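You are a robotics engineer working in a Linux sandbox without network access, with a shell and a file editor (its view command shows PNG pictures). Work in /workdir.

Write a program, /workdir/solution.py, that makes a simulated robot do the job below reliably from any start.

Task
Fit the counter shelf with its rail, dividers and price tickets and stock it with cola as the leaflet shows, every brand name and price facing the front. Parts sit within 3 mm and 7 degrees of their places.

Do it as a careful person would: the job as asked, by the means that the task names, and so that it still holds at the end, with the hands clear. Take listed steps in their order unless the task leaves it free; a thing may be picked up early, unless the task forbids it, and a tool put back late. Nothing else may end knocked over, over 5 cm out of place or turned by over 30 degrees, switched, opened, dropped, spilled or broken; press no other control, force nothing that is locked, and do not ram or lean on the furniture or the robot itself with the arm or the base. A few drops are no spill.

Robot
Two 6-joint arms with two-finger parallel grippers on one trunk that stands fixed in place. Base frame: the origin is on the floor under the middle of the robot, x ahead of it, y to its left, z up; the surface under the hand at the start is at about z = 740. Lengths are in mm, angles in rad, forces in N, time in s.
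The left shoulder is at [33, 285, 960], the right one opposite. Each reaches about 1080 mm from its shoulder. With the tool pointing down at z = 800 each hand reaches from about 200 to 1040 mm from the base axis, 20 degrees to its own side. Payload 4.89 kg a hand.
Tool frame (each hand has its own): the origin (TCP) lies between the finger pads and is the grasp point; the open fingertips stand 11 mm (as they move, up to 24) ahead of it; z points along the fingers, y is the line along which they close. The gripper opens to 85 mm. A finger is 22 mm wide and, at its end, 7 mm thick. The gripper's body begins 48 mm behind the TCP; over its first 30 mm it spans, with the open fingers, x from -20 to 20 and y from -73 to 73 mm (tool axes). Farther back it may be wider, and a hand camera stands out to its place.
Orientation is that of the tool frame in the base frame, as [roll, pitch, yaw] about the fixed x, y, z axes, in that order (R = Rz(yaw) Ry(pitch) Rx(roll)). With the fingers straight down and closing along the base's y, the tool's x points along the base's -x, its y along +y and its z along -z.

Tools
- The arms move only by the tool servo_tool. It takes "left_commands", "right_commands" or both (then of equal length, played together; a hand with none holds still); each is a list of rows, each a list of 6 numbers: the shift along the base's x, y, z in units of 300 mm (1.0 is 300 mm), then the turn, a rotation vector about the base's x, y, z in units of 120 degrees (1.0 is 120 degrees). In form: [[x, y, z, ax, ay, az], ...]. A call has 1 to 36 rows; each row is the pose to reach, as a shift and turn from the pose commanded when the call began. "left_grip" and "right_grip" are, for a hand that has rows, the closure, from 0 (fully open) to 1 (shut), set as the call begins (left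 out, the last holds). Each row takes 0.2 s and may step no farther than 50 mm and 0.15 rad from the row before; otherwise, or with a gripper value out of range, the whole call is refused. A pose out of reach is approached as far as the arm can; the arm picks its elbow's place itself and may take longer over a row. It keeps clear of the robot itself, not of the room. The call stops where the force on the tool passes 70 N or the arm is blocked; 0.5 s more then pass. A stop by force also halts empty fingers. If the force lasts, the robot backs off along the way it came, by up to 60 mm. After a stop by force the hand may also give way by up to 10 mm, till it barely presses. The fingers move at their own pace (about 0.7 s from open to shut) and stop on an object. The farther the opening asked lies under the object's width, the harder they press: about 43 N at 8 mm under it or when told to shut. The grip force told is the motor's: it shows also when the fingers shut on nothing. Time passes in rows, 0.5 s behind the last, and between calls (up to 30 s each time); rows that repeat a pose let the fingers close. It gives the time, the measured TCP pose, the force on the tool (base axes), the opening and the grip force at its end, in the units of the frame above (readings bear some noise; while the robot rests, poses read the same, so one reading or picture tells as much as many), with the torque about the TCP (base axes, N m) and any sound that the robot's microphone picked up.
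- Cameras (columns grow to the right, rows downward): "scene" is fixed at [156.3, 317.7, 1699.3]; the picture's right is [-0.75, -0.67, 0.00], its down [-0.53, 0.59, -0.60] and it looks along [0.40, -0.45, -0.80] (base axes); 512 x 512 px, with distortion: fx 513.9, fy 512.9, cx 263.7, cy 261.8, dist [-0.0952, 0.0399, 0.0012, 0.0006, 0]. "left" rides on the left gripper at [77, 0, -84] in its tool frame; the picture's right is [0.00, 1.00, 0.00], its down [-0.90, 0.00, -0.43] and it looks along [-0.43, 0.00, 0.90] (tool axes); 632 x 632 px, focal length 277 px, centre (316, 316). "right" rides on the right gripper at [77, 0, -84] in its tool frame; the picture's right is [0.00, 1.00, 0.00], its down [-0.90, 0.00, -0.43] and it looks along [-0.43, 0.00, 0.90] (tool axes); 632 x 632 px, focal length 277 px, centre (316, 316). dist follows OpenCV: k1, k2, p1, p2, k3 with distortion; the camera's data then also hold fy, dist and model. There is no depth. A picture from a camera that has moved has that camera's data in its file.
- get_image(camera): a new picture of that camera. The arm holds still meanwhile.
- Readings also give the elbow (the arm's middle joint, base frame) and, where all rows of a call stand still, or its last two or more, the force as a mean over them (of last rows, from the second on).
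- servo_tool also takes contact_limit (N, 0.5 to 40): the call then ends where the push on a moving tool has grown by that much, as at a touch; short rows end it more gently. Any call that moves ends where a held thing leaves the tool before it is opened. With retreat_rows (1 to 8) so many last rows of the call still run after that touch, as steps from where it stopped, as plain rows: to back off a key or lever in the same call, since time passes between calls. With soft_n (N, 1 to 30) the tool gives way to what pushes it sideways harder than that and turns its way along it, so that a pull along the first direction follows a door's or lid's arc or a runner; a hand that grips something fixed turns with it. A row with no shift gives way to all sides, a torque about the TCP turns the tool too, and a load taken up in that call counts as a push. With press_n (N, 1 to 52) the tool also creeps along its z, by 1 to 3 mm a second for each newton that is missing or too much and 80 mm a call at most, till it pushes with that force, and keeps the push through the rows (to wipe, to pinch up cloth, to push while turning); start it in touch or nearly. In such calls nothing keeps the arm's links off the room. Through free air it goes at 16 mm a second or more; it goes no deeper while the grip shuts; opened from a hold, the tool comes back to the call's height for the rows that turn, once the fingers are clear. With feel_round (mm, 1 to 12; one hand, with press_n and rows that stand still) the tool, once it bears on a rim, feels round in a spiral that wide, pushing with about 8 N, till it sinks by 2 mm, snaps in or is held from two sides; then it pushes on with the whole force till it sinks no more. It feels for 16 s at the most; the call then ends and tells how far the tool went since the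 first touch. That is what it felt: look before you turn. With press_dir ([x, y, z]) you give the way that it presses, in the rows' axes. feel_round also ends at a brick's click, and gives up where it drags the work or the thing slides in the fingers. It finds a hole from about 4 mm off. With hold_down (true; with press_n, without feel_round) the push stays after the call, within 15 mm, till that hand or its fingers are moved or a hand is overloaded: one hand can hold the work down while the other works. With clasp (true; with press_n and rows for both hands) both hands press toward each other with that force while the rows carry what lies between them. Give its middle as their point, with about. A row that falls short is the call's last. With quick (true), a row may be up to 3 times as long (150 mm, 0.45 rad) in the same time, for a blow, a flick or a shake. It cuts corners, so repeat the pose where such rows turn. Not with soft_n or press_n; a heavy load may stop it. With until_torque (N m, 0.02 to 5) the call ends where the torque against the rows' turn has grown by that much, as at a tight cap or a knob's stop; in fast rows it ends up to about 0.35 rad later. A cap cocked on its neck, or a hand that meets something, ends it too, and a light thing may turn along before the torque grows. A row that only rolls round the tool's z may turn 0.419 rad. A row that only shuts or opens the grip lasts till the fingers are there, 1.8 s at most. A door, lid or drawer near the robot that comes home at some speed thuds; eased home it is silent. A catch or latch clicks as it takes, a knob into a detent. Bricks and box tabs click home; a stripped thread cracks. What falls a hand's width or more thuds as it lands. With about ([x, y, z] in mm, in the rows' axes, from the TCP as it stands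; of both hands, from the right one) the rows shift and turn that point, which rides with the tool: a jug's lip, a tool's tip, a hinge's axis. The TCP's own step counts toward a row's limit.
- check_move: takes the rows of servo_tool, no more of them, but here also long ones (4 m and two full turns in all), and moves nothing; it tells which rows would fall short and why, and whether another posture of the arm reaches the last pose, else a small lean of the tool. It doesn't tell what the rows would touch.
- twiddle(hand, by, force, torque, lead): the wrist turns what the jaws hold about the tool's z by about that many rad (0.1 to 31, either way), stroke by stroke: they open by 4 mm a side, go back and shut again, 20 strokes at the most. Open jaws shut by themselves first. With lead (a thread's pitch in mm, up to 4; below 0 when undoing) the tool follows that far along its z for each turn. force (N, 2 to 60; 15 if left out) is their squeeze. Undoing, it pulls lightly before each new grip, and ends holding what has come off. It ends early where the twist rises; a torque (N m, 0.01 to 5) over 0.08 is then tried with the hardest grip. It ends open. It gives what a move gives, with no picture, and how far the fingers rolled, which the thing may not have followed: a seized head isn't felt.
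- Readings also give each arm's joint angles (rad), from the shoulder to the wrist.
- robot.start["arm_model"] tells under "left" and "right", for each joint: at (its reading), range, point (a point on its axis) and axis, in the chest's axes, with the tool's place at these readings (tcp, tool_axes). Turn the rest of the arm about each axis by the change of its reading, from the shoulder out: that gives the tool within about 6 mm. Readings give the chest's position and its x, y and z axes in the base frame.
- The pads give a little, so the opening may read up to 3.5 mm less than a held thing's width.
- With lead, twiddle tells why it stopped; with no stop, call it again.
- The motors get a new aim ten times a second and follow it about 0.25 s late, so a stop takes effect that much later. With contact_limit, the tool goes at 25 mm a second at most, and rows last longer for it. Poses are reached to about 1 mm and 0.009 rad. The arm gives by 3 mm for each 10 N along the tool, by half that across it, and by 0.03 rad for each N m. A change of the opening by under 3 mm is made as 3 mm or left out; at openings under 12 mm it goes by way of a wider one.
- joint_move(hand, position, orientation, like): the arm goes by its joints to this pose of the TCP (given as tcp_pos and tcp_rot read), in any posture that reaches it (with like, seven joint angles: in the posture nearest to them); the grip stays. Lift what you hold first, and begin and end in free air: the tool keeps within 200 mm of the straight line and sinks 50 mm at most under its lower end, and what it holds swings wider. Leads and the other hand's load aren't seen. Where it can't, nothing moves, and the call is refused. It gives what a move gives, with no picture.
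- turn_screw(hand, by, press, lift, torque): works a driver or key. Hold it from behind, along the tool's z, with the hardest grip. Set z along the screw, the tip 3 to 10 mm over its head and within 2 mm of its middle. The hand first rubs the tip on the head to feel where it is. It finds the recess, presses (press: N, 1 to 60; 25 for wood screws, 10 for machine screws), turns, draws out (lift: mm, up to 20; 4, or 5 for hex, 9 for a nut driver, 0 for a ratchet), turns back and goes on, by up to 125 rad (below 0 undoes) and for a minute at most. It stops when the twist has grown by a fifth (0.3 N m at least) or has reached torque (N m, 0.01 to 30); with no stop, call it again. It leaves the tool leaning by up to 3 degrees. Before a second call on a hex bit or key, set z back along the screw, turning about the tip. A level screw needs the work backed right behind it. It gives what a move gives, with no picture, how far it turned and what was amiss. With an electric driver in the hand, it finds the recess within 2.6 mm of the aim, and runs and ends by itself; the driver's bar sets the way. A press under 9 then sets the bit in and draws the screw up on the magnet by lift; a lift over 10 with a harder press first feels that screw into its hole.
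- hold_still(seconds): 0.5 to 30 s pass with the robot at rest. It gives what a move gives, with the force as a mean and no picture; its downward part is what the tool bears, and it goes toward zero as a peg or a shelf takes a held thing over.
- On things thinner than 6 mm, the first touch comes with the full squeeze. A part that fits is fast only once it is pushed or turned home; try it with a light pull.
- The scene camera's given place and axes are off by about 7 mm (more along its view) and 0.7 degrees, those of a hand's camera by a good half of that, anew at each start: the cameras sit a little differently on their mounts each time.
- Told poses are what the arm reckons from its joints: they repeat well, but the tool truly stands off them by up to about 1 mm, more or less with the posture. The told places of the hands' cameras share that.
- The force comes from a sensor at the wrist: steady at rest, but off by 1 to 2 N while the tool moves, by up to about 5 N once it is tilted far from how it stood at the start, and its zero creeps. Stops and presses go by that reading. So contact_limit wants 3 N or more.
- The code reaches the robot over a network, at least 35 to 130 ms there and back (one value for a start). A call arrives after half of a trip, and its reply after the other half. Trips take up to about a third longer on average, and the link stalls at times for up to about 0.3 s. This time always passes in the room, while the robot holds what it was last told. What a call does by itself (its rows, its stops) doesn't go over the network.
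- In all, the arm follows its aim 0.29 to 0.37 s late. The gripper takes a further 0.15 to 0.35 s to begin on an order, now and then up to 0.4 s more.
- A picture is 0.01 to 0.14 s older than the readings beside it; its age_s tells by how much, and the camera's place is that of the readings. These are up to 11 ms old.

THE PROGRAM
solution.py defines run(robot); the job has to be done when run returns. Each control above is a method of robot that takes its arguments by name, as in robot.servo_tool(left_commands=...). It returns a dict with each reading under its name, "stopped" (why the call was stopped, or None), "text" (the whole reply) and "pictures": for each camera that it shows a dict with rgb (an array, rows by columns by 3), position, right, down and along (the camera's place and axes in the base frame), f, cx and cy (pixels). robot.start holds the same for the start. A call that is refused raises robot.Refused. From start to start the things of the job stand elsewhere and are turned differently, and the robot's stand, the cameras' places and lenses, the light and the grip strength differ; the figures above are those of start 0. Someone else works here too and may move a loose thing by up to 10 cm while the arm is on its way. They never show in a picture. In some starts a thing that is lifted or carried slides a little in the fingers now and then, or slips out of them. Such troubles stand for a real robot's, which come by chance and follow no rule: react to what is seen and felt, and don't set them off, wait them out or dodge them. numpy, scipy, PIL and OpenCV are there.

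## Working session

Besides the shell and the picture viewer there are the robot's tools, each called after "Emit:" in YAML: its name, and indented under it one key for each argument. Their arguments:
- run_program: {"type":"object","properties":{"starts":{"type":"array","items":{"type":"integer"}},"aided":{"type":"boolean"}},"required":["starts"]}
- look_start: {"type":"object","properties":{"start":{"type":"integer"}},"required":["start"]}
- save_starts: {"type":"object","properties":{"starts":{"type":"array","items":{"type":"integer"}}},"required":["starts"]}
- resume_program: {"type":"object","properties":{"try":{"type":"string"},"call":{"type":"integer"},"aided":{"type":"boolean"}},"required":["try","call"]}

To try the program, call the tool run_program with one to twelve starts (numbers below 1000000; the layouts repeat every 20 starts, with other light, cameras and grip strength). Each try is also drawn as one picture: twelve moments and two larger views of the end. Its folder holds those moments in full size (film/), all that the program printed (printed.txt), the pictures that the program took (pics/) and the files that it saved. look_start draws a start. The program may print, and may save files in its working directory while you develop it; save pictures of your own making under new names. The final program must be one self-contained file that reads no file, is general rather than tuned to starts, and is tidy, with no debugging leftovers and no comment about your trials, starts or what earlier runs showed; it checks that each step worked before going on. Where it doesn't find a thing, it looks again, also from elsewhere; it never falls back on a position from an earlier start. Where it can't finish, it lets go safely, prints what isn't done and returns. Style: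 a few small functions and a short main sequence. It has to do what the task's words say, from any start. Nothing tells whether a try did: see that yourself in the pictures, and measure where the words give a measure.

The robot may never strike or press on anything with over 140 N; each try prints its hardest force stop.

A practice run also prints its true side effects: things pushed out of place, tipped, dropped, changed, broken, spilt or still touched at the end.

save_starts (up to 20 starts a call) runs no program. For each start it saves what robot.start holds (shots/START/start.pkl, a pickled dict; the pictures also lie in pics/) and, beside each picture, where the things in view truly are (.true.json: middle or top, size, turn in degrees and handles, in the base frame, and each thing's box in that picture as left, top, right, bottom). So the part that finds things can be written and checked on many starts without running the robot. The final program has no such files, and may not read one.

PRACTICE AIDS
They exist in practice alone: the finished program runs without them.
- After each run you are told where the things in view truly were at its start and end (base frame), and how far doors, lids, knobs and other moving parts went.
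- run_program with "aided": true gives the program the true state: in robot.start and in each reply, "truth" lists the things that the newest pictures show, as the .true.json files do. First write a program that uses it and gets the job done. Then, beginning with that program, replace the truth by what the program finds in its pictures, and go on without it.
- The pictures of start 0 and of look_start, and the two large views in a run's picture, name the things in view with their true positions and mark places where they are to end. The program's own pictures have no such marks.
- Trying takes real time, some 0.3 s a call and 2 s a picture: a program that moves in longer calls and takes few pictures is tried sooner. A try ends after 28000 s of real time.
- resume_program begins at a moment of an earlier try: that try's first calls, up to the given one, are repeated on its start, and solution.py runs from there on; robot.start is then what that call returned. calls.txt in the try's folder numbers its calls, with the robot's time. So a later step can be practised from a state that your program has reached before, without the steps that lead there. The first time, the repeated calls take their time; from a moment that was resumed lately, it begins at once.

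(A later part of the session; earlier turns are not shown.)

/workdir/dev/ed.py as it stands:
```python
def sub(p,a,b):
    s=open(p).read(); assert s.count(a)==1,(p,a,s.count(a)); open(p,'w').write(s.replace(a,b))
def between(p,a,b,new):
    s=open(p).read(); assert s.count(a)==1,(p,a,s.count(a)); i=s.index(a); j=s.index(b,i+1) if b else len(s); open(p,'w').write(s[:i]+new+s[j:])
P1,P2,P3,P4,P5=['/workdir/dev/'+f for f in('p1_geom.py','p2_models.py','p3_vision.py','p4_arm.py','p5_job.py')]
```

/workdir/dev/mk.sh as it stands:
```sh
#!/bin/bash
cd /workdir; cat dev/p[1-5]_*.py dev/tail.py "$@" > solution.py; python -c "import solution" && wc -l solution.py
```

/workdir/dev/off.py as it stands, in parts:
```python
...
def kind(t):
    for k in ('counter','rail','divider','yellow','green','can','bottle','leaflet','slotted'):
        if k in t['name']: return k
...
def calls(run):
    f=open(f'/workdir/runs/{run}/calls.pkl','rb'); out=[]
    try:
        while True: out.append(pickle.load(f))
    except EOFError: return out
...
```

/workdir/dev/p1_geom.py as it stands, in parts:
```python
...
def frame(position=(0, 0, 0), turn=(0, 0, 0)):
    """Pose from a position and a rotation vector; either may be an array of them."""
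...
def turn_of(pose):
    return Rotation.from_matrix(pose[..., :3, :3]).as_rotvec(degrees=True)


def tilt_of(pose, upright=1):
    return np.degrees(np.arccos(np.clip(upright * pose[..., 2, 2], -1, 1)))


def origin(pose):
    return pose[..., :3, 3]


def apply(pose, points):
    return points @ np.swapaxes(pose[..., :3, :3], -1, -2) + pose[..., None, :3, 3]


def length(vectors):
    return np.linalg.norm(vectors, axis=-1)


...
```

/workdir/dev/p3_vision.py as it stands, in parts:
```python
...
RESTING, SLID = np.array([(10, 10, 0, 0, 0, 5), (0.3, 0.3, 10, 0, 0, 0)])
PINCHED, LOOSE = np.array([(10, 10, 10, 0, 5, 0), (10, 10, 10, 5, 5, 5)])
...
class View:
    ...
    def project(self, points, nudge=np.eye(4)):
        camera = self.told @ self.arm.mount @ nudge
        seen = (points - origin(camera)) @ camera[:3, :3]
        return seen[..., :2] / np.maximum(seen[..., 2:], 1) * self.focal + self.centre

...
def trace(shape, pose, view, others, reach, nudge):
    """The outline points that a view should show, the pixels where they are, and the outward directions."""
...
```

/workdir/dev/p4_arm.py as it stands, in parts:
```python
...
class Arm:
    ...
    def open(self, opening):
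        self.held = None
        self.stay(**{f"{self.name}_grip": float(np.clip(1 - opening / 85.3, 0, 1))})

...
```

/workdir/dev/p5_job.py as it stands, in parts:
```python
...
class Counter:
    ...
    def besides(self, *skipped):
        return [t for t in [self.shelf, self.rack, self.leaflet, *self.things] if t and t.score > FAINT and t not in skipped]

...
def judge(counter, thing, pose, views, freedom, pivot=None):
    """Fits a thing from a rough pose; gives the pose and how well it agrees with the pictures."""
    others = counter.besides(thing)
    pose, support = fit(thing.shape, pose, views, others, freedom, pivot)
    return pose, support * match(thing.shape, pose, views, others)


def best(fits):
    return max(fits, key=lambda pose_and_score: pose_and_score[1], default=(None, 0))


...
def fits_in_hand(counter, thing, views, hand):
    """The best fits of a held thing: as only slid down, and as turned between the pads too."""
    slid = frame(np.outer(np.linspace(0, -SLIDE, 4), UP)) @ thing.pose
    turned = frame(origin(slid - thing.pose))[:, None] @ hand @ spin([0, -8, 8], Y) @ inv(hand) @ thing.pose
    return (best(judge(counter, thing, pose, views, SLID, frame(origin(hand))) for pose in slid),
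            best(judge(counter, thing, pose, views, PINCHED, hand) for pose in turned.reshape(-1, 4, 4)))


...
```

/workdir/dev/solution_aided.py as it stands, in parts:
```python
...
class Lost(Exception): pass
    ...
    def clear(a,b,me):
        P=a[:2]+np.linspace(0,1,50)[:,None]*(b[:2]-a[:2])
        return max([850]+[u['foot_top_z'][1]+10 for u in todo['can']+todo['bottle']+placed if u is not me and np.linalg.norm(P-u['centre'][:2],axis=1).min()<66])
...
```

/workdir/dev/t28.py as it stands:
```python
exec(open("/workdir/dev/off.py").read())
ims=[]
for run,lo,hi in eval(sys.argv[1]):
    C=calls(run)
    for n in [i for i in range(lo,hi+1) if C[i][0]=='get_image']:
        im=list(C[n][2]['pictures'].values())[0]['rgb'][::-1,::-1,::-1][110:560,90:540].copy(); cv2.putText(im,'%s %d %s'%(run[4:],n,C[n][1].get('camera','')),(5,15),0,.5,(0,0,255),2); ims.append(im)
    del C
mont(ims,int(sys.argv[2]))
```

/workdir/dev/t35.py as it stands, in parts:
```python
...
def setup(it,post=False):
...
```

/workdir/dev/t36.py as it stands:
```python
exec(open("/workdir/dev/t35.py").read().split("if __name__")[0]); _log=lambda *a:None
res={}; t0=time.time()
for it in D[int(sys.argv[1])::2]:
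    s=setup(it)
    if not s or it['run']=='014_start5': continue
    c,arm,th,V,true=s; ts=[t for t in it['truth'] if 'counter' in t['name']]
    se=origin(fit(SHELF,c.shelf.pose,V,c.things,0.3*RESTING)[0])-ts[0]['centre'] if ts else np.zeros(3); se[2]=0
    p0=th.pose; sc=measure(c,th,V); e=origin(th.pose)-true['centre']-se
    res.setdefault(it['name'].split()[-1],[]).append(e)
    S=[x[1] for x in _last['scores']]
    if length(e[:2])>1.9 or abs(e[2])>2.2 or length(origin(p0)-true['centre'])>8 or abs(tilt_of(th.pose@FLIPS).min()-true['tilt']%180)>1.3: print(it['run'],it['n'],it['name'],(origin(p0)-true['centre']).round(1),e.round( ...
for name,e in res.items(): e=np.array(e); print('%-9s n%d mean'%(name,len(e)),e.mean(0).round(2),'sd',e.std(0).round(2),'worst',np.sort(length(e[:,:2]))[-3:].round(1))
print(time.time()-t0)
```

```bash
cd /workdir/dev; python - <<'E'
from off import *
C=calls('020_start32'); last=None
for i,(n,kw,r) in enumerate(C[:200]):
    if n=='servo_tool' and 76<=i<=142 and (i<84 or i>128): print(i,[k for k in kw if 'commands' not in k],'L',np.round(r['left_tcp_pos']),'R',np.round(r['right_tcp_pos']),np.round(r['left_contact_force']),np.round(r['right_contact_force']),r['left_grip_width'],r['right_grip_width'],(r['stopped'] or '')[:50])
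    if n=='get_image':
        s=[(kind(t)[:3],t['centre'],t['yaw'],t['tilt']) for t in r['truth'] if kind(t) in('slotted','green')]
        if s and s!=last and 70<i: print('   ',i,s); last=s
E
```

```text
76 [] L [388.  33. 869.] R [ 470. -451. 1130.] [-0. -1.  0.] [1. 1. 0.] 18.4 18.7 
    77 [('gre', [370.0, -107.0, 773.0], -83.0, 0), ('slo', [400.0, -58.0, 750.0], -83.0, 0)]
78 [] L [389.  33. 844.] R [ 470. -451. 1130.] [-0. -0.  0.] [0. 1. 0.] 18.4 18.7 
79 ['contact_limit'] L [388.  32. 799.] R [ 470. -451. 1130.] [-1. -1.  0.] [0. 1. 0.] 18.4 18.7 
80 ['left_grip'] L [388.  32. 799.] R [ 470. -451. 1130.] [-0. -1.  0.] [0. 1. 0.] 4.0 18.7 
81 [] L [389.  33. 932.] R [ 470. -451. 1130.] [ 0. -0.  1.] [0. 1. 0.] 0.0 18.7 stopped in row 5 (left hand): the held thing left 
82 ['left_grip'] L [389.  33. 932.] R [ 470. -451. 1130.] [-0. -0.  0.] [1. 0. 0.] 20.0 18.7 
83 ['contact_limit'] L [388.  33. 962.] R [ 470. -451. 1130.] [-0. -0.  0.] [1. 0. 1.] 20.0 18.7 
    92 [('gre', [370.0, -107.0, 773.0], -83.0, 0)]
    101 [('gre', [370.0, -107.0, 773.0], -83.0, 0), ('slo', [400.0, -58.0, 750.0], -83.0, 0)]
    103 [('gre', [370.0, -107.0, 773.0], -83.0, 0)]
    107 [('gre', [370.0, -107.0, 773.0], -83.0, 0), ('slo', [400.0, -58.0, 750.0], -83.0, 0)]
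129 [] L [ 469.  450. 1130.] R [ 470. -450. 1130.] [-0. -2.  0.] [ 0.  1. -0.] 85.1 85.1 
130 ['right_grip'] L [ 469.  450. 1130.] R [ 470. -450. 1130.] [-1. -1.  0.] [ 0.  1. -1.] 85.1 18.4 
131 [] L [ 469.  450. 1130.] R [ 393.   34. 1020.] [-0. -1.  0.] [ 0.  0. -0.] 85.1 18.4 
132 [] L [ 469.  450. 1130.] R [394.  34. 869.] [-1. -1.  0.] [0. 1. 0.] 85.1 18.4 
134 [] L [ 469.  450. 1130.] R [393.  34. 844.] [-0. -1.  1.] [0. 0. 0.] 85.1 18.4 
135 ['contact_limit'] L [ 469.  450. 1130.] R [393.  34. 799.] [-1. -1.  1.] [0. 1. 0.] 85.1 18.4 
136 ['right_grip'] L [ 469.  450. 1130.] R [393.  34. 799.] [-1. -1.  1.] [-0.  1.  0.] 85.1 4.0 
137 [] L [ 469.  450. 1130.] R [392.  34. 931.] [-1. -1.  1.] [ 0.  1. -1.] 85.1 4.0 
138 [] L [ 469.  450. 1130.] R [586.  86. 931.] [-1. -1.  0.] [-0.  1. -0.] 85.1 4.0 
139 [] L [ 469.  450. 1130.] R [586.  86. 906.] [-0. -2.  1.] [-0.  0.  0.] 85.1 4.0 
140 [] L [ 550.  218. 1066.] R [586.  86. 906.] [ 1. -1. -0.] [-0.  0. -0.] 85.1 4.0 
    141 [('gre', [372.0, -107.0, 773.0], -83.0, 0), ('slo', [403.0, -58.0, 750.0], -83.0, 0)]
```

```bash
cd /workdir/dev; cat > t46.py <<'E'
from off import *
# the calls round each slip
for d in sorted(sum((glob.glob(f'/workdir/runs/{a}_start*') for a in sys.argv[1:]),[])):
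    run=os.path.basename(d); L=[l for l in open(d+'/log.txt') if 'slipped out' in l]
    if not L: continue
    C=calls(run)
    for l in L:
        n=int(l[1:].split()[0]); h='left' if 'left_commands' in C[n][1] else 'right'
        k=max(i for i in range(n) if h+'_grip' in C[i][1])
        print(run,n,l.split('the ')[1].split(' slip')[0],' > '.join('%s/%s w%.0f'%(np.round(C[i][2][h+'_tcp_pos']).astype(int),len(C[i][1].get(h+'_commands',[])),C[i][2][h+'_grip_width']) for i in range(k,n+1) if C[i][0]=='servo_tool' and h+'_commands' in C[i][1]),'|',(C[n][2]['stopped'] or '')[:18],re.findall(r'[^.\n]*(?:thud|sound)[^.\n]*',C[n][2]['text']))
E
python t46.py 020 018 014
```

```text
014_start0 311 bottle [653 290 938]/3 w31 > [ 652  290 1048]/4 w31 > [ 602  186 1047]/6 w31 > [ 665  -22 1048]/8 w31 > [ 665  -21 1129]/3 w31 > [ 469  450 1129]/18 w31 > [ 469  450 1220]/5 w20 | stopped in row 4 ( ['heard: thud']Traceback (most recent call last):
  File "/workdir/dev/t46.py", line 8, in <module>
    n=int(l[1:].split()[0]); h='left' if 'left_commands' in C[n][1] else 'right'
ValueError: invalid literal for int() with base 10: 'raise'
```

```bash
cd /workdir/dev; sed -i "s/if 'slipped out' in l\]/if 'slipped out' in l and l[0]=='[']/" t46.py; python t46.py 020 018
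```

```text
020_start23 278 can [ 523 -402  849]/3 w53 > [ 522 -402  960]/5 w43 | stopped in row 5 ( []
020_start23 441 yellow ticket [ 477 -304  793]/3 w56 > [ 477 -305  866]/3 w52 | stopped in row 3 ( []
020_start29 227 bottle [768  44 939]/3 w30 > [769  44 974]/2 w20 | stopped in row 2 ( []
020_start29 338 can [ 859 -336  849]/3 w53 > [ 859 -337  957]/6 w43 | stopped in row 5 ( []
020_start32 81 divider [388  32 799]/3 w4 > [389  33 932]/5 w0 | stopped in row 5 ( ['heard: thud']
020_start36 491 yellow ticket [562 312 784]/3 w53 > [562 312 840]/2 w53 |  []
```

```bash
cd /workdir/dev; sed -n 134,153p ../runs/020_start36/log.txt | sed -E 's/^\[([0-9]+) [0-9]+s ([0-9]+)s\]/\1/; s/\[ +/[/g; s/ +/ /g; s/\. / /g; s/\.\]/]/g' | cut -c1-200; python t28.py "[('020_start36',445,503)]" 5
```

```text
432 shelf [727.6 -0.6 740 ] r[0 0 0] 0.87 ERR [0.6 -0.6 0 ] yaw 0.0 tilt 0.0/0
439 line_up [0.9 0.6 -0.1] [0.1 -0.2 -0.4] -> [-0.6 -0 -0.1] [0.3 0.2 0.1] 4
445 shelf [727.3 -0.5 740 ] r[0 0 0.1] 0.82 ERR [0.3 -0.5 0 ] yaw 0.1 tilt 0.0/0
445 measure bottle 0.45 [719.2 128.1 868 ] r[0 0 3.1] [0.45, 0.45, 0.44, 0.45] lead 7 2 ERR [1.2 -0.9 0 ] yaw -0.9 tilt 0.0/0
445 PUT bottle [0.54]
445 PLAN yellow ticket [530 -158.9 773 ] r[0 -0 2.8] ('right', 'tilts 0 0', 56.0, '[647.7 85.4 771 ] r[0 0 0.1]')
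453 taken [530.5 -158.6 773 ] r[0 -0 3] 0.81 56.1 ERR [0.5 0.4 0 ] yaw 0.0 tilt 0.0/0
461 measure yellow ticket 0.61 [630 85 820.4] r[0.1 -14.1 0.1] [0.33, 0.21, 0.1, 0.1, 0.57] lead 0 2 ERR [-5 -1 -0.6] yaw 0.1 tilt 14.1/0
461 shelf [728.7 -0 740 ] r[0 0 0.1] 0.79 ERR [1.7 -0 0 ] yaw 0.1 tilt 0.0/0
463 PUT yellow ticket STILL HELD []
463 PLAN yellow ticket [630 85 820.4] r[0.1 -14.1 0.1] None
463 PLAN yellow ticket [630 85 820.4] r[0.1 -14.1 0.1] ('right', 'tilts 0 14', 56.0, '[557.7 314.5 765 ] r[0 0 -30]')
470 measure yellow ticket 0.62 [544.2 314.6 808.6] r[0.2 0.7 -30.1] [0.61, 0.62, 0.15, 0.18, 0.63] lead 0 2 ERR [-3.8 1.6 1.6] yaw -0.1 tilt 0.7/15
473 line_up [1.2 -0.1 0.6] [-0.3 -0.7 0.1] -> [0.4 0.2 -0.5] [0.2 0 0.1] 1
480 measure yellow ticket 0.18 [560.2 307.9 765 ] r[0 0 -27.9] [0.22, 0.26, 0.18, 0.18] lead 0 2 ERR [-18.8 4.9 23 ] yaw 2.1 tilt 0.0/90
480 ASIDE yellow ticket
480 PLAN yellow ticket [560.2 307.9 765 ] r[0 0 -27.9] ('left', 'tilts 0 0', 56.0, '[649 85.8 771 ] r[0 0 0.1]')
490 taken [562.2 311.5 765 ] r[0 0 -28.4] 0.36 53.2 ERR [-16.8 8.5 23 ] yaw 1.6 tilt 0.0/90
491 TROUBLE the yellow ticket slipped out support 0.36
500 SURVEY
```

```bash
cd /workdir/dev; cat > t41.py <<'E'
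exec(open("/workdir/dev/t35.py").read().split("if __name__")[0]); _log=lambda *a:None
tiles=[]
for it in D:
    if 'ticket' not in it['name']: continue
    s=setup(it)
    if not s: continue
    c,arm,th,V,true=s; _last.clear()
    plain,free=fits_in_hand(c,th,V,arm.pose)
    print(it['run'],it['n'],'prior',(origin(th.pose)-true['centre']).round(1),'plain',(origin(plain[0])-true['centre']).round(1),'%.2f'%plain[1],'free',(origin(free[0])-true['centre']).round(1),'%.2f'%free[1],'%.1f'%tilt_of(free[0]),_last['scores'][4:7])
    if (it['run'],it['n']) in [('020_start36',461)]:
        for pose in plain[0],free[0],frame((-6,0,0),(0,0,0))@frame(origin(plain[0]),(0,-14,0))@frame(-origin(plain[0]))@plain[0]:
          for v in V:
            ctr=v.project(origin(th.pose)[None])[0].astype(int); r=100; Z=2.4
            im=cv2.resize(np.pad(v.raw,((100,100),(100,100),(0,0)))[ctr[1]-r+100:ctr[1]+r+100,ctr[0]-r+100:ctr[0]+r+100],None,fx=Z,fy=Z,interpolation=cv2.INTER_CUBIC)
            pts,pix,_=trace(th.shape,pose,v,c.besides(th),2,np.eye(4))
            for p in v.project(apply(pose,pts)): cv2.circle(im,tuple(((p-ctr+r+0.5)*Z).astype(int).tolist()),1,(255,0,0),-1)
            for p in pix:
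                if not np.isnan(p[0]): cv2.circle(im,tuple(((p-ctr+r+0.5)*Z).astype(int).tolist()),1,(0,0,255),-1)
            tiles.append(im)
from PIL import Image
Image.fromarray(np.vstack([np.hstack(tiles[0::2]),np.hstack(tiles[1::2])])).save('/workdir/pics/a.png')
E
python t41.py | cut -c5-
```

```text
start21 591 prior [1.  0.5 0.6] plain [1.1 0.4 0.2] 0.52 free [ 1.2 -0.   0.2] 0.65 0.9 [(0.8, 0.62), (0.84, 0.65), (0.85, 0.64)]
start21 620 prior [ 0.1  0.  -0.6] plain [ 0.4  0.1 -0.1] 0.62 free [ 0.9  0.1 -0.5] 0.71 0.6 [(0.87, 0.69), (0.88, 0.71), (0.87, 0.69)]
start23 504 prior [-0.4  0.4 -0.1] plain [-0.2  0.3 -0.6] 0.48 free [-1.6 -0.8  1.1] 0.62 1.5 [(0.81, 0.61), (0.78, 0.58), (0.81, 0.62)]
start23 533 prior [ 0.7 -0.2  0. ] plain [ 0.8 -0.1 -0.5] 0.56 free [ 1.1  0.2 -0.5] 0.61 0.8 [(0.78, 0.59), (0.78, 0.58), (0.79, 0.61)]
start25 533 prior [0.9 0.3 0.4] plain [1.1 0.2 0.3] 0.42 free [-5.3 -1.4  3.1] 0.56 11.9 [(0.67, 0.49), (0.71, 0.51), (0.7, 0.52)]
start25 561 prior [ 0.8  0.5 -0.1] plain [ 0.9  0.5 -0.5] 0.55 free [-0.1  0.2  0.6] 0.61 1.0 [(0.8, 0.6), (0.8, 0.59), (0.8, 0.61)]
start26 390 prior [ 0.4  1.  -0.2] plain [ 0.6  0.9 -0.2] 0.42 free [ 1.9  0.5 -1.7] 0.58 0.2 [(0.84, 0.58), (0.84, 0.57), (0.79, 0.54)]
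start26 415 prior [ 0.6  0.1 -0.1] plain [0.8 0.1 0.1] 0.61 free [ 1.2 -0.  -0.2] 0.64 0.6 [(0.85, 0.64), (0.84, 0.64), (0.85, 0.64)]
start29 640 prior [1.3 0.3 7.4] plain [1.4 0.4 0. ] 0.57 free [ 2.3  0.5 -1.2] 0.68 0.5 [(0.86, 0.67), (0.71, 0.66), (0.87, 0.67)]
start29 669 prior [0.7 0.6 0.7] plain [0.8 0.6 0.2] 0.70 free [0.7 0.6 0.4] 0.71 0.2 [(0.88, 0.71), (0.87, 0.7), (0.87, 0.7)]
start30 388 prior [1.  0.6 0.2] plain [ 1.1  0.8 -0.2] 0.62 free [ 1.5  1.6 -0.6] 0.67 0.5 [(0.85, 0.66), (0.86, 0.67), (0.85, 0.63)]
start30 415 prior [-0.7  0.4 -0.3] plain [-0.5  0.5 -0.5] 0.70 free [-0.8  0.8 -0.1] 0.69 0.7 [(0.85, 0.69), (0.84, 0.68), (0.86, 0.69)]
start31 389 prior [ 1.1 -0.7 -0.3] plain [ 1.1 -0.7 -0.4] 0.61 free [ 1.1 -0.7 -0.3] 0.64 0.4 [(0.82, 0.63), (0.83, 0.64), (0.8, 0.61)]
start31 416 prior [ 1.1 -0.5 -0.4] plain [ 1.1 -0.6 -0.6] 0.66 free [ 1.1 -0.8 -0.4] 0.68 0.7 [(0.89, 0.67), (0.89, 0.66), (0.89, 0.68)]
start32 573 prior [0.9 0.9 0.6] plain [1.1 0.9 0.3] 0.57 free [1.2 0.8 0.2] 0.62 0.7 [(0.8, 0.61), (0.82, 0.61), (0.82, 0.62)]
start32 599 prior [0.6 1.  0.1] plain [0.7 1.  0.2] 0.62 free [0.6 1.2 0.3] 0.68 0.8 [(0.83, 0.64), (0.81, 0.62), (0.87, 0.68)]
start33 462 prior [ 0.4  1.5 -0.3] plain [ 0.5  1.4 -0.7] 0.64 free [ 1.   1.2 -1.2] 0.68 0.2 [(0.84, 0.67), (0.84, 0.67), (0.84, 0.68)]
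start33 488 prior [-0.5  0.6 -0.4] plain [-0.4  0.7 -0.5] 0.58 free [-0.2  1.2 -0.7] 0.65 0.1 [(0.76, 0.61), (0.78, 0.62), (0.79, 0.65)]
start34 383 prior [ 0.3 -0.5  0.6] plain [ 0.5 -0.5  0.3] 0.57 free [ 0.8 -0.2  0. ] 0.62 0.5 [(0.79, 0.61), (0.79, 0.57), (0.82, 0.62)]
start34 410 prior [ 0.4 -0.6  0.2] plain [ 0.5 -0.6  0.3] 0.60 free [ 0.  -0.6  0.8] 0.65 1.2 [(0.83, 0.62), (0.83, 0.62), (0.84, 0.65)]
start35 388 prior [0.9 0.7 0.1] plain [ 1.   0.6 -0.7] 0.61 free [-0.2 -0.2  0.8] 0.63 1.2 [(0.8, 0.62), (0.79, 0.61), (0.81, 0.63)]
start35 412 prior [0.5 0.1 0.2] plain [0.5 0.  0.3] 0.48 free [ 0.  -0.9  1.2] 0.63 1.5 [(0.82, 0.61), (0.82, 0.61), (0.83, 0.63)]
start36 461 prior [ 0.5 -0.1  0. ] plain [ 0.5 -0.2  0.2] 0.53 free [-5.4 -1.2 -0.1] 0.60 14.4 [(0.78, 0.57), (0.77, 0.59), (0.79, 0.58)]
start36 899 prior [-0.4 -0.9  0.5] plain [-0.3 -1.1  2. ] 0.64 free [-0.1 -1.2  1.9] 0.67 0.8 [(0.81, 0.67), (0.81, 0.67), (0.81, 0.67)]
start36 927 prior [1.6 0.7 0.2] plain [ 1.5  0.4 -0.3] 0.66 free [ 1.  -0.1  0.4] 0.70 0.8 [(0.85, 0.69), (0.84, 0.67), (0.86, 0.7)]
```

View /workdir/pics/a.png

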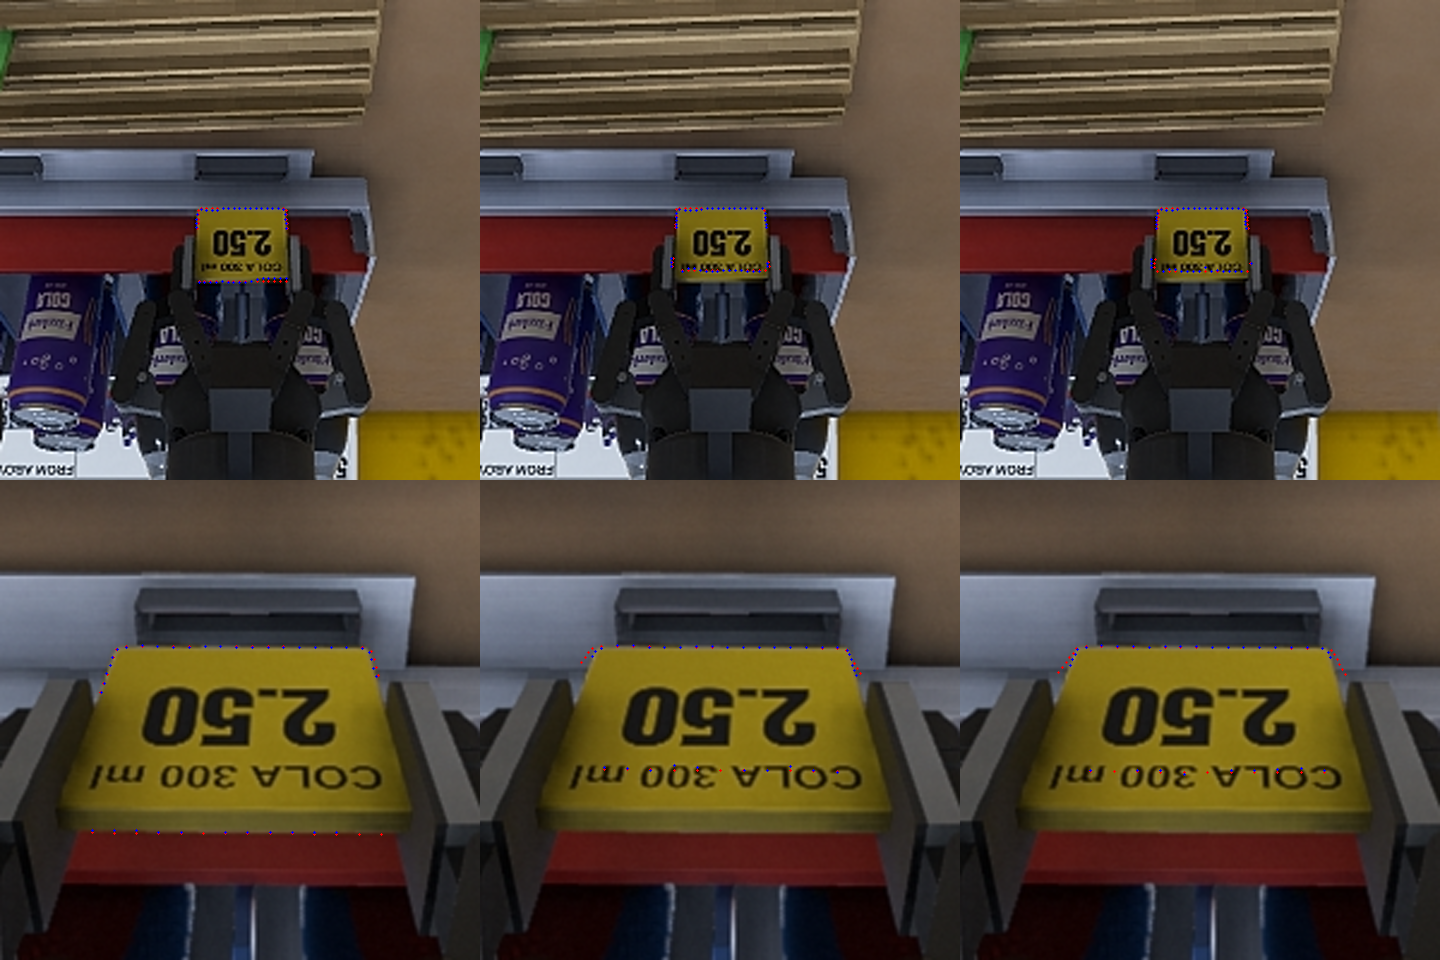

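```bash
cd /workdir/dev; python - <<'E'
from ed import *
between(P5,"    return (best(judge(counter, thing, pose, views, SLID","def fits_at_rest",'''    free = [judge(counter, thing, pose, views, PINCHED, hand) for pose in turned.reshape(-1, 4, 4)]
    return (best(judge(counter, thing, pose, views, SLID, frame(origin(hand))) for pose in slid),
            max(free, key=lambda fitted: fitted[1] - length(turn_of(inv(thing.pose) @ fitted[0])) / 120))


''')
E
cat x_drop.py x_only.py; (DS=/tmp/inhand18.pkl python t36.py 0 > /tmp/a0.txt 2>&1 &  DS=/tmp/inhand18.pkl python t36.py 1 > /tmp/a1.txt 2>&1; wait); cat /tmp/a0.txt /tmp/a1.txt;  (python t36.py 0 > /tmp/a0.txt 2>&1 &  python t36.py 1 > /tmp/a1.txt 2>&1; wait); cat /tmp/a0.txt /tmp/a1.txt
```

```text
# ---- drop harness
_R = np.random.default_rng()
_servo, _take, _next = Arm.servo, take, next_place
_left = {}
def take(counter, move):
    giver = counter.holder(move.thing); _take(counter, move); k = move.thing.kind.name
    _left.setdefault(k, _DROPS.get(k, 0))
    move.arm.drop_in = None
    if _left[k] and not giver and not fallen(move.thing) and not getattr(counter, 'dirty', 0):
        _left[k] -= 1; move.arm.drop_in = int(_R.integers(*_ROWS)); counter.dirty = 1
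_put = put_in
def put_in(counter, move):
    _put(counter, move); counter.dirty = 0
def _drop_servo(s, poses, **o):
    n = getattr(s, 'drop_in', None)
    if s.held and n is not None:
        if n >= len(poses) and not o: s.drop_in -= len(poses); return _servo(s, poses, **o)
        s.drop_in = None
        if o: return _servo(s, poses, **o)
        if n: _servo(s, poses[:n])
        g = s.grasp; _log('DROP', s.held.kind.name, _show(s.held.pose))
        _servo(s, poses[n:n + 2], **{s.name + '_grip': max(0, 1 - (g.width + 16) / 85.3)})
        _servo(s, np.array([s.aim] * 3), **{s.name + '_grip': min(1, 1 - (g.width - g.squeeze) / 85.3)})
        return _servo(s, poses[n + 2:], **o) if len(poses) > n + 2 else False
    return _servo(s, poses, **o)
Arm.servo = _drop_servo
def next_place(counter, tries):
    for i, p in enumerate(PLACES):
        if i not in _ONLY: tries[p] = 99
    return _next(counter, tries)
TRIES = 7

_next = next_place
def next_place(counter, tries):
    for i, p in enumerate(PLACES):
        if i not in _ONLY: tries[p] = 99
    return _next(counter, tries)
TRIES = 7
_run2 = run
def run(robot):
    print(list(robot.start))
    _run2(robot)
014_start0 115 divider [-0.1  0.4  0.6] [0.  0.4 2.3] 0.32 [0.35, 0.33, 0.32, 0.34] 0.33 0.3 0
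018_start20 133 divider [-0.8  1.8  0.4] [-0.8  1.7 -0.2] 0.55 [0.64, 0.64, 0.63, 0.64] 0.65 0.3 0
018_start23 142 divider [ 4.2 -0.8 22.6] [-1.7  0.4  1.8] 0.36 [0.31, 0.31, 0.32, 0.32] 0.36 7.4 7
018_start26 124 divider [-0.1 -0.8  0.3] [-0.3 -0.   2.5] 0.29 [0.3, 0.3, 0.3, 0.3] 0.32 0.1 0
rail      n9 mean [-0.2   0.05  0.56] sd [0.56 0.55 0.75] worst [0.9 1.  1.5]
divider   n20 mean [0.03 0.09 0.86] sd [0.63 0.57 0.9 ] worst [1.1 1.7 1.9]
can       n32 mean [0.38 0.11 0.03] sd [0.59 0.48 0.55] worst [1.4 1.4 1.5]
bottle    n24 mean [ 0.07 -0.18 -0.41] sd [0.47 0.66 0.33] worst [1.2 1.3 1.3]
ticket    n10 mean [-0.66  0.05  0.11] sd [0.51 0.56 0.36] worst [1.1 1.3 1.6]
96.37482047080994
014_start0 84 divider [-0.3  1.2  0.7] [-0.   0.9  2.5] 0.26 [0.32, 0.32, 0.26, 0.31] 0.32 0.2 0
014_start0 147 divider [ 0.5  0.4 -0.2] [0.5 0.5 2.3] 0.20 [0.26, 0.28, 0.26, 0.28] 0.32 0.4 1
018_start23 87 divider [ 3.5  0.1 24. ] [-1.3  0.8  0.7] 0.31 [0.29, 0.32, 0.3, 0.3] 0.31 6.1 8
018_start24 472 bottle [ 0.8 -1.1  0.2] [ 0.9 -1.9 -0.3] 0.26 [0.28, 0.25, 0.28, 0.29] 0.29 0.3 0
018_start25 250 can [ 0.4 -0.6 25.8] [-0.4 -0.3  1. ] 0.59 [0.1, 0.11, 0.09, 0.17] 0.65 0.3 1
divider   n24 mean [-0.01  0.11  0.96] sd [0.47 0.56 0.8 ] worst [1.  1.1 1.5]
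can       n31 mean [0.42 0.29 0.14] sd [0.51 0.54 0.42] worst [1.6 1.6 1.6]
bottle    n23 mean [ 0.23 -0.3  -0.41] sd [0.64 0.56 0.4 ] worst [1.4 1.5 2.1]
rail      n6 mean [-0.16 -0.26  0.75] sd [0.32 0.75 0.72] worst [1.  1.1 1.3]
ticket    n9 mean [-0.62 -0.22 -0.02] sd [0.59 0.45 0.54] worst [1.1 1.3 1.8]
98.98894953727722
020_start33 57 rail [ 0.3  2.2 -0.3] [ 1.4  1.6 -0.9] 0.48 [0.59, 0.59, 0.56, 0.6] 0.6 0.2 0
020_start36 90 divider [0.1 0.4 0.2] [-0.3  0.9  2.4] 0.57 [0.54, 0.52, 0.52, 0.52] 0.57 0.3 0
rail      n2 mean [0.59 1.09 0.48] sd [0.79 0.56 1.42] worst [0.6 2.1]
divider   n22 mean [-0.07 -0.1   0.73] sd [0.46 0.58 0.74] worst [1.1 1.1 1.2]
can       n24 mean [0.25 0.17 0.17] sd [0.59 0.44 0.39] worst [1.3 1.3 1.5]
bottle    n29 mean [ 0.12 -0.2  -0.2 ] sd [0.53 0.45 0.47] worst [1.2 1.3 1.3]
ticket    n13 mean [-0.4   0.2  -0.13] sd [0.42 0.48 0.34] worst [1.1 1.2 1.3]
88.12654495239258
020_start35 56 rail [-0.1 -0.6  0.3] [-0.7 -0.1  3.5] 0.32 [0.4, 0.4, 0.41, 0.41] 0.48 0.3 0
divider   n14 mean [-0.16  0.15  0.96] sd [0.34 0.33 0.51] worst [0.6 0.8 1. ]
can       n24 mean [0.3  0.13 0.21] sd [0.58 0.47 0.4 ] worst [1.3 1.3 1.5]
bottle    n29 mean [ 0.25 -0.19 -0.28] sd [0.48 0.58 0.44] worst [1.4 1.4 1.5]
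ticket    n12 mean [-0.26  0.27  0.  ] sd [0.47 0.55 0.7 ] worst [1.1 1.1 1.3]
rail      n10 mean [-0.36 -0.07  1.21] sd [0.4  0.42 0.91] worst [0.8 1.  1.4]
90.31987166404724
```

```bash
cd /workdir; cat > /tmp/cfg.py <<'E'
_DROPS={'rail':1,'divider':1,'can':1,'bottle':1,'yellow ticket':1,'green ticket':1}; _ROWS=(2,7); _ONLY=[0,1,4,6,12,13]
E
dev/mk.sh dev/x_drop.py /tmp/cfg.py
```

```text
1558 solution.py
```

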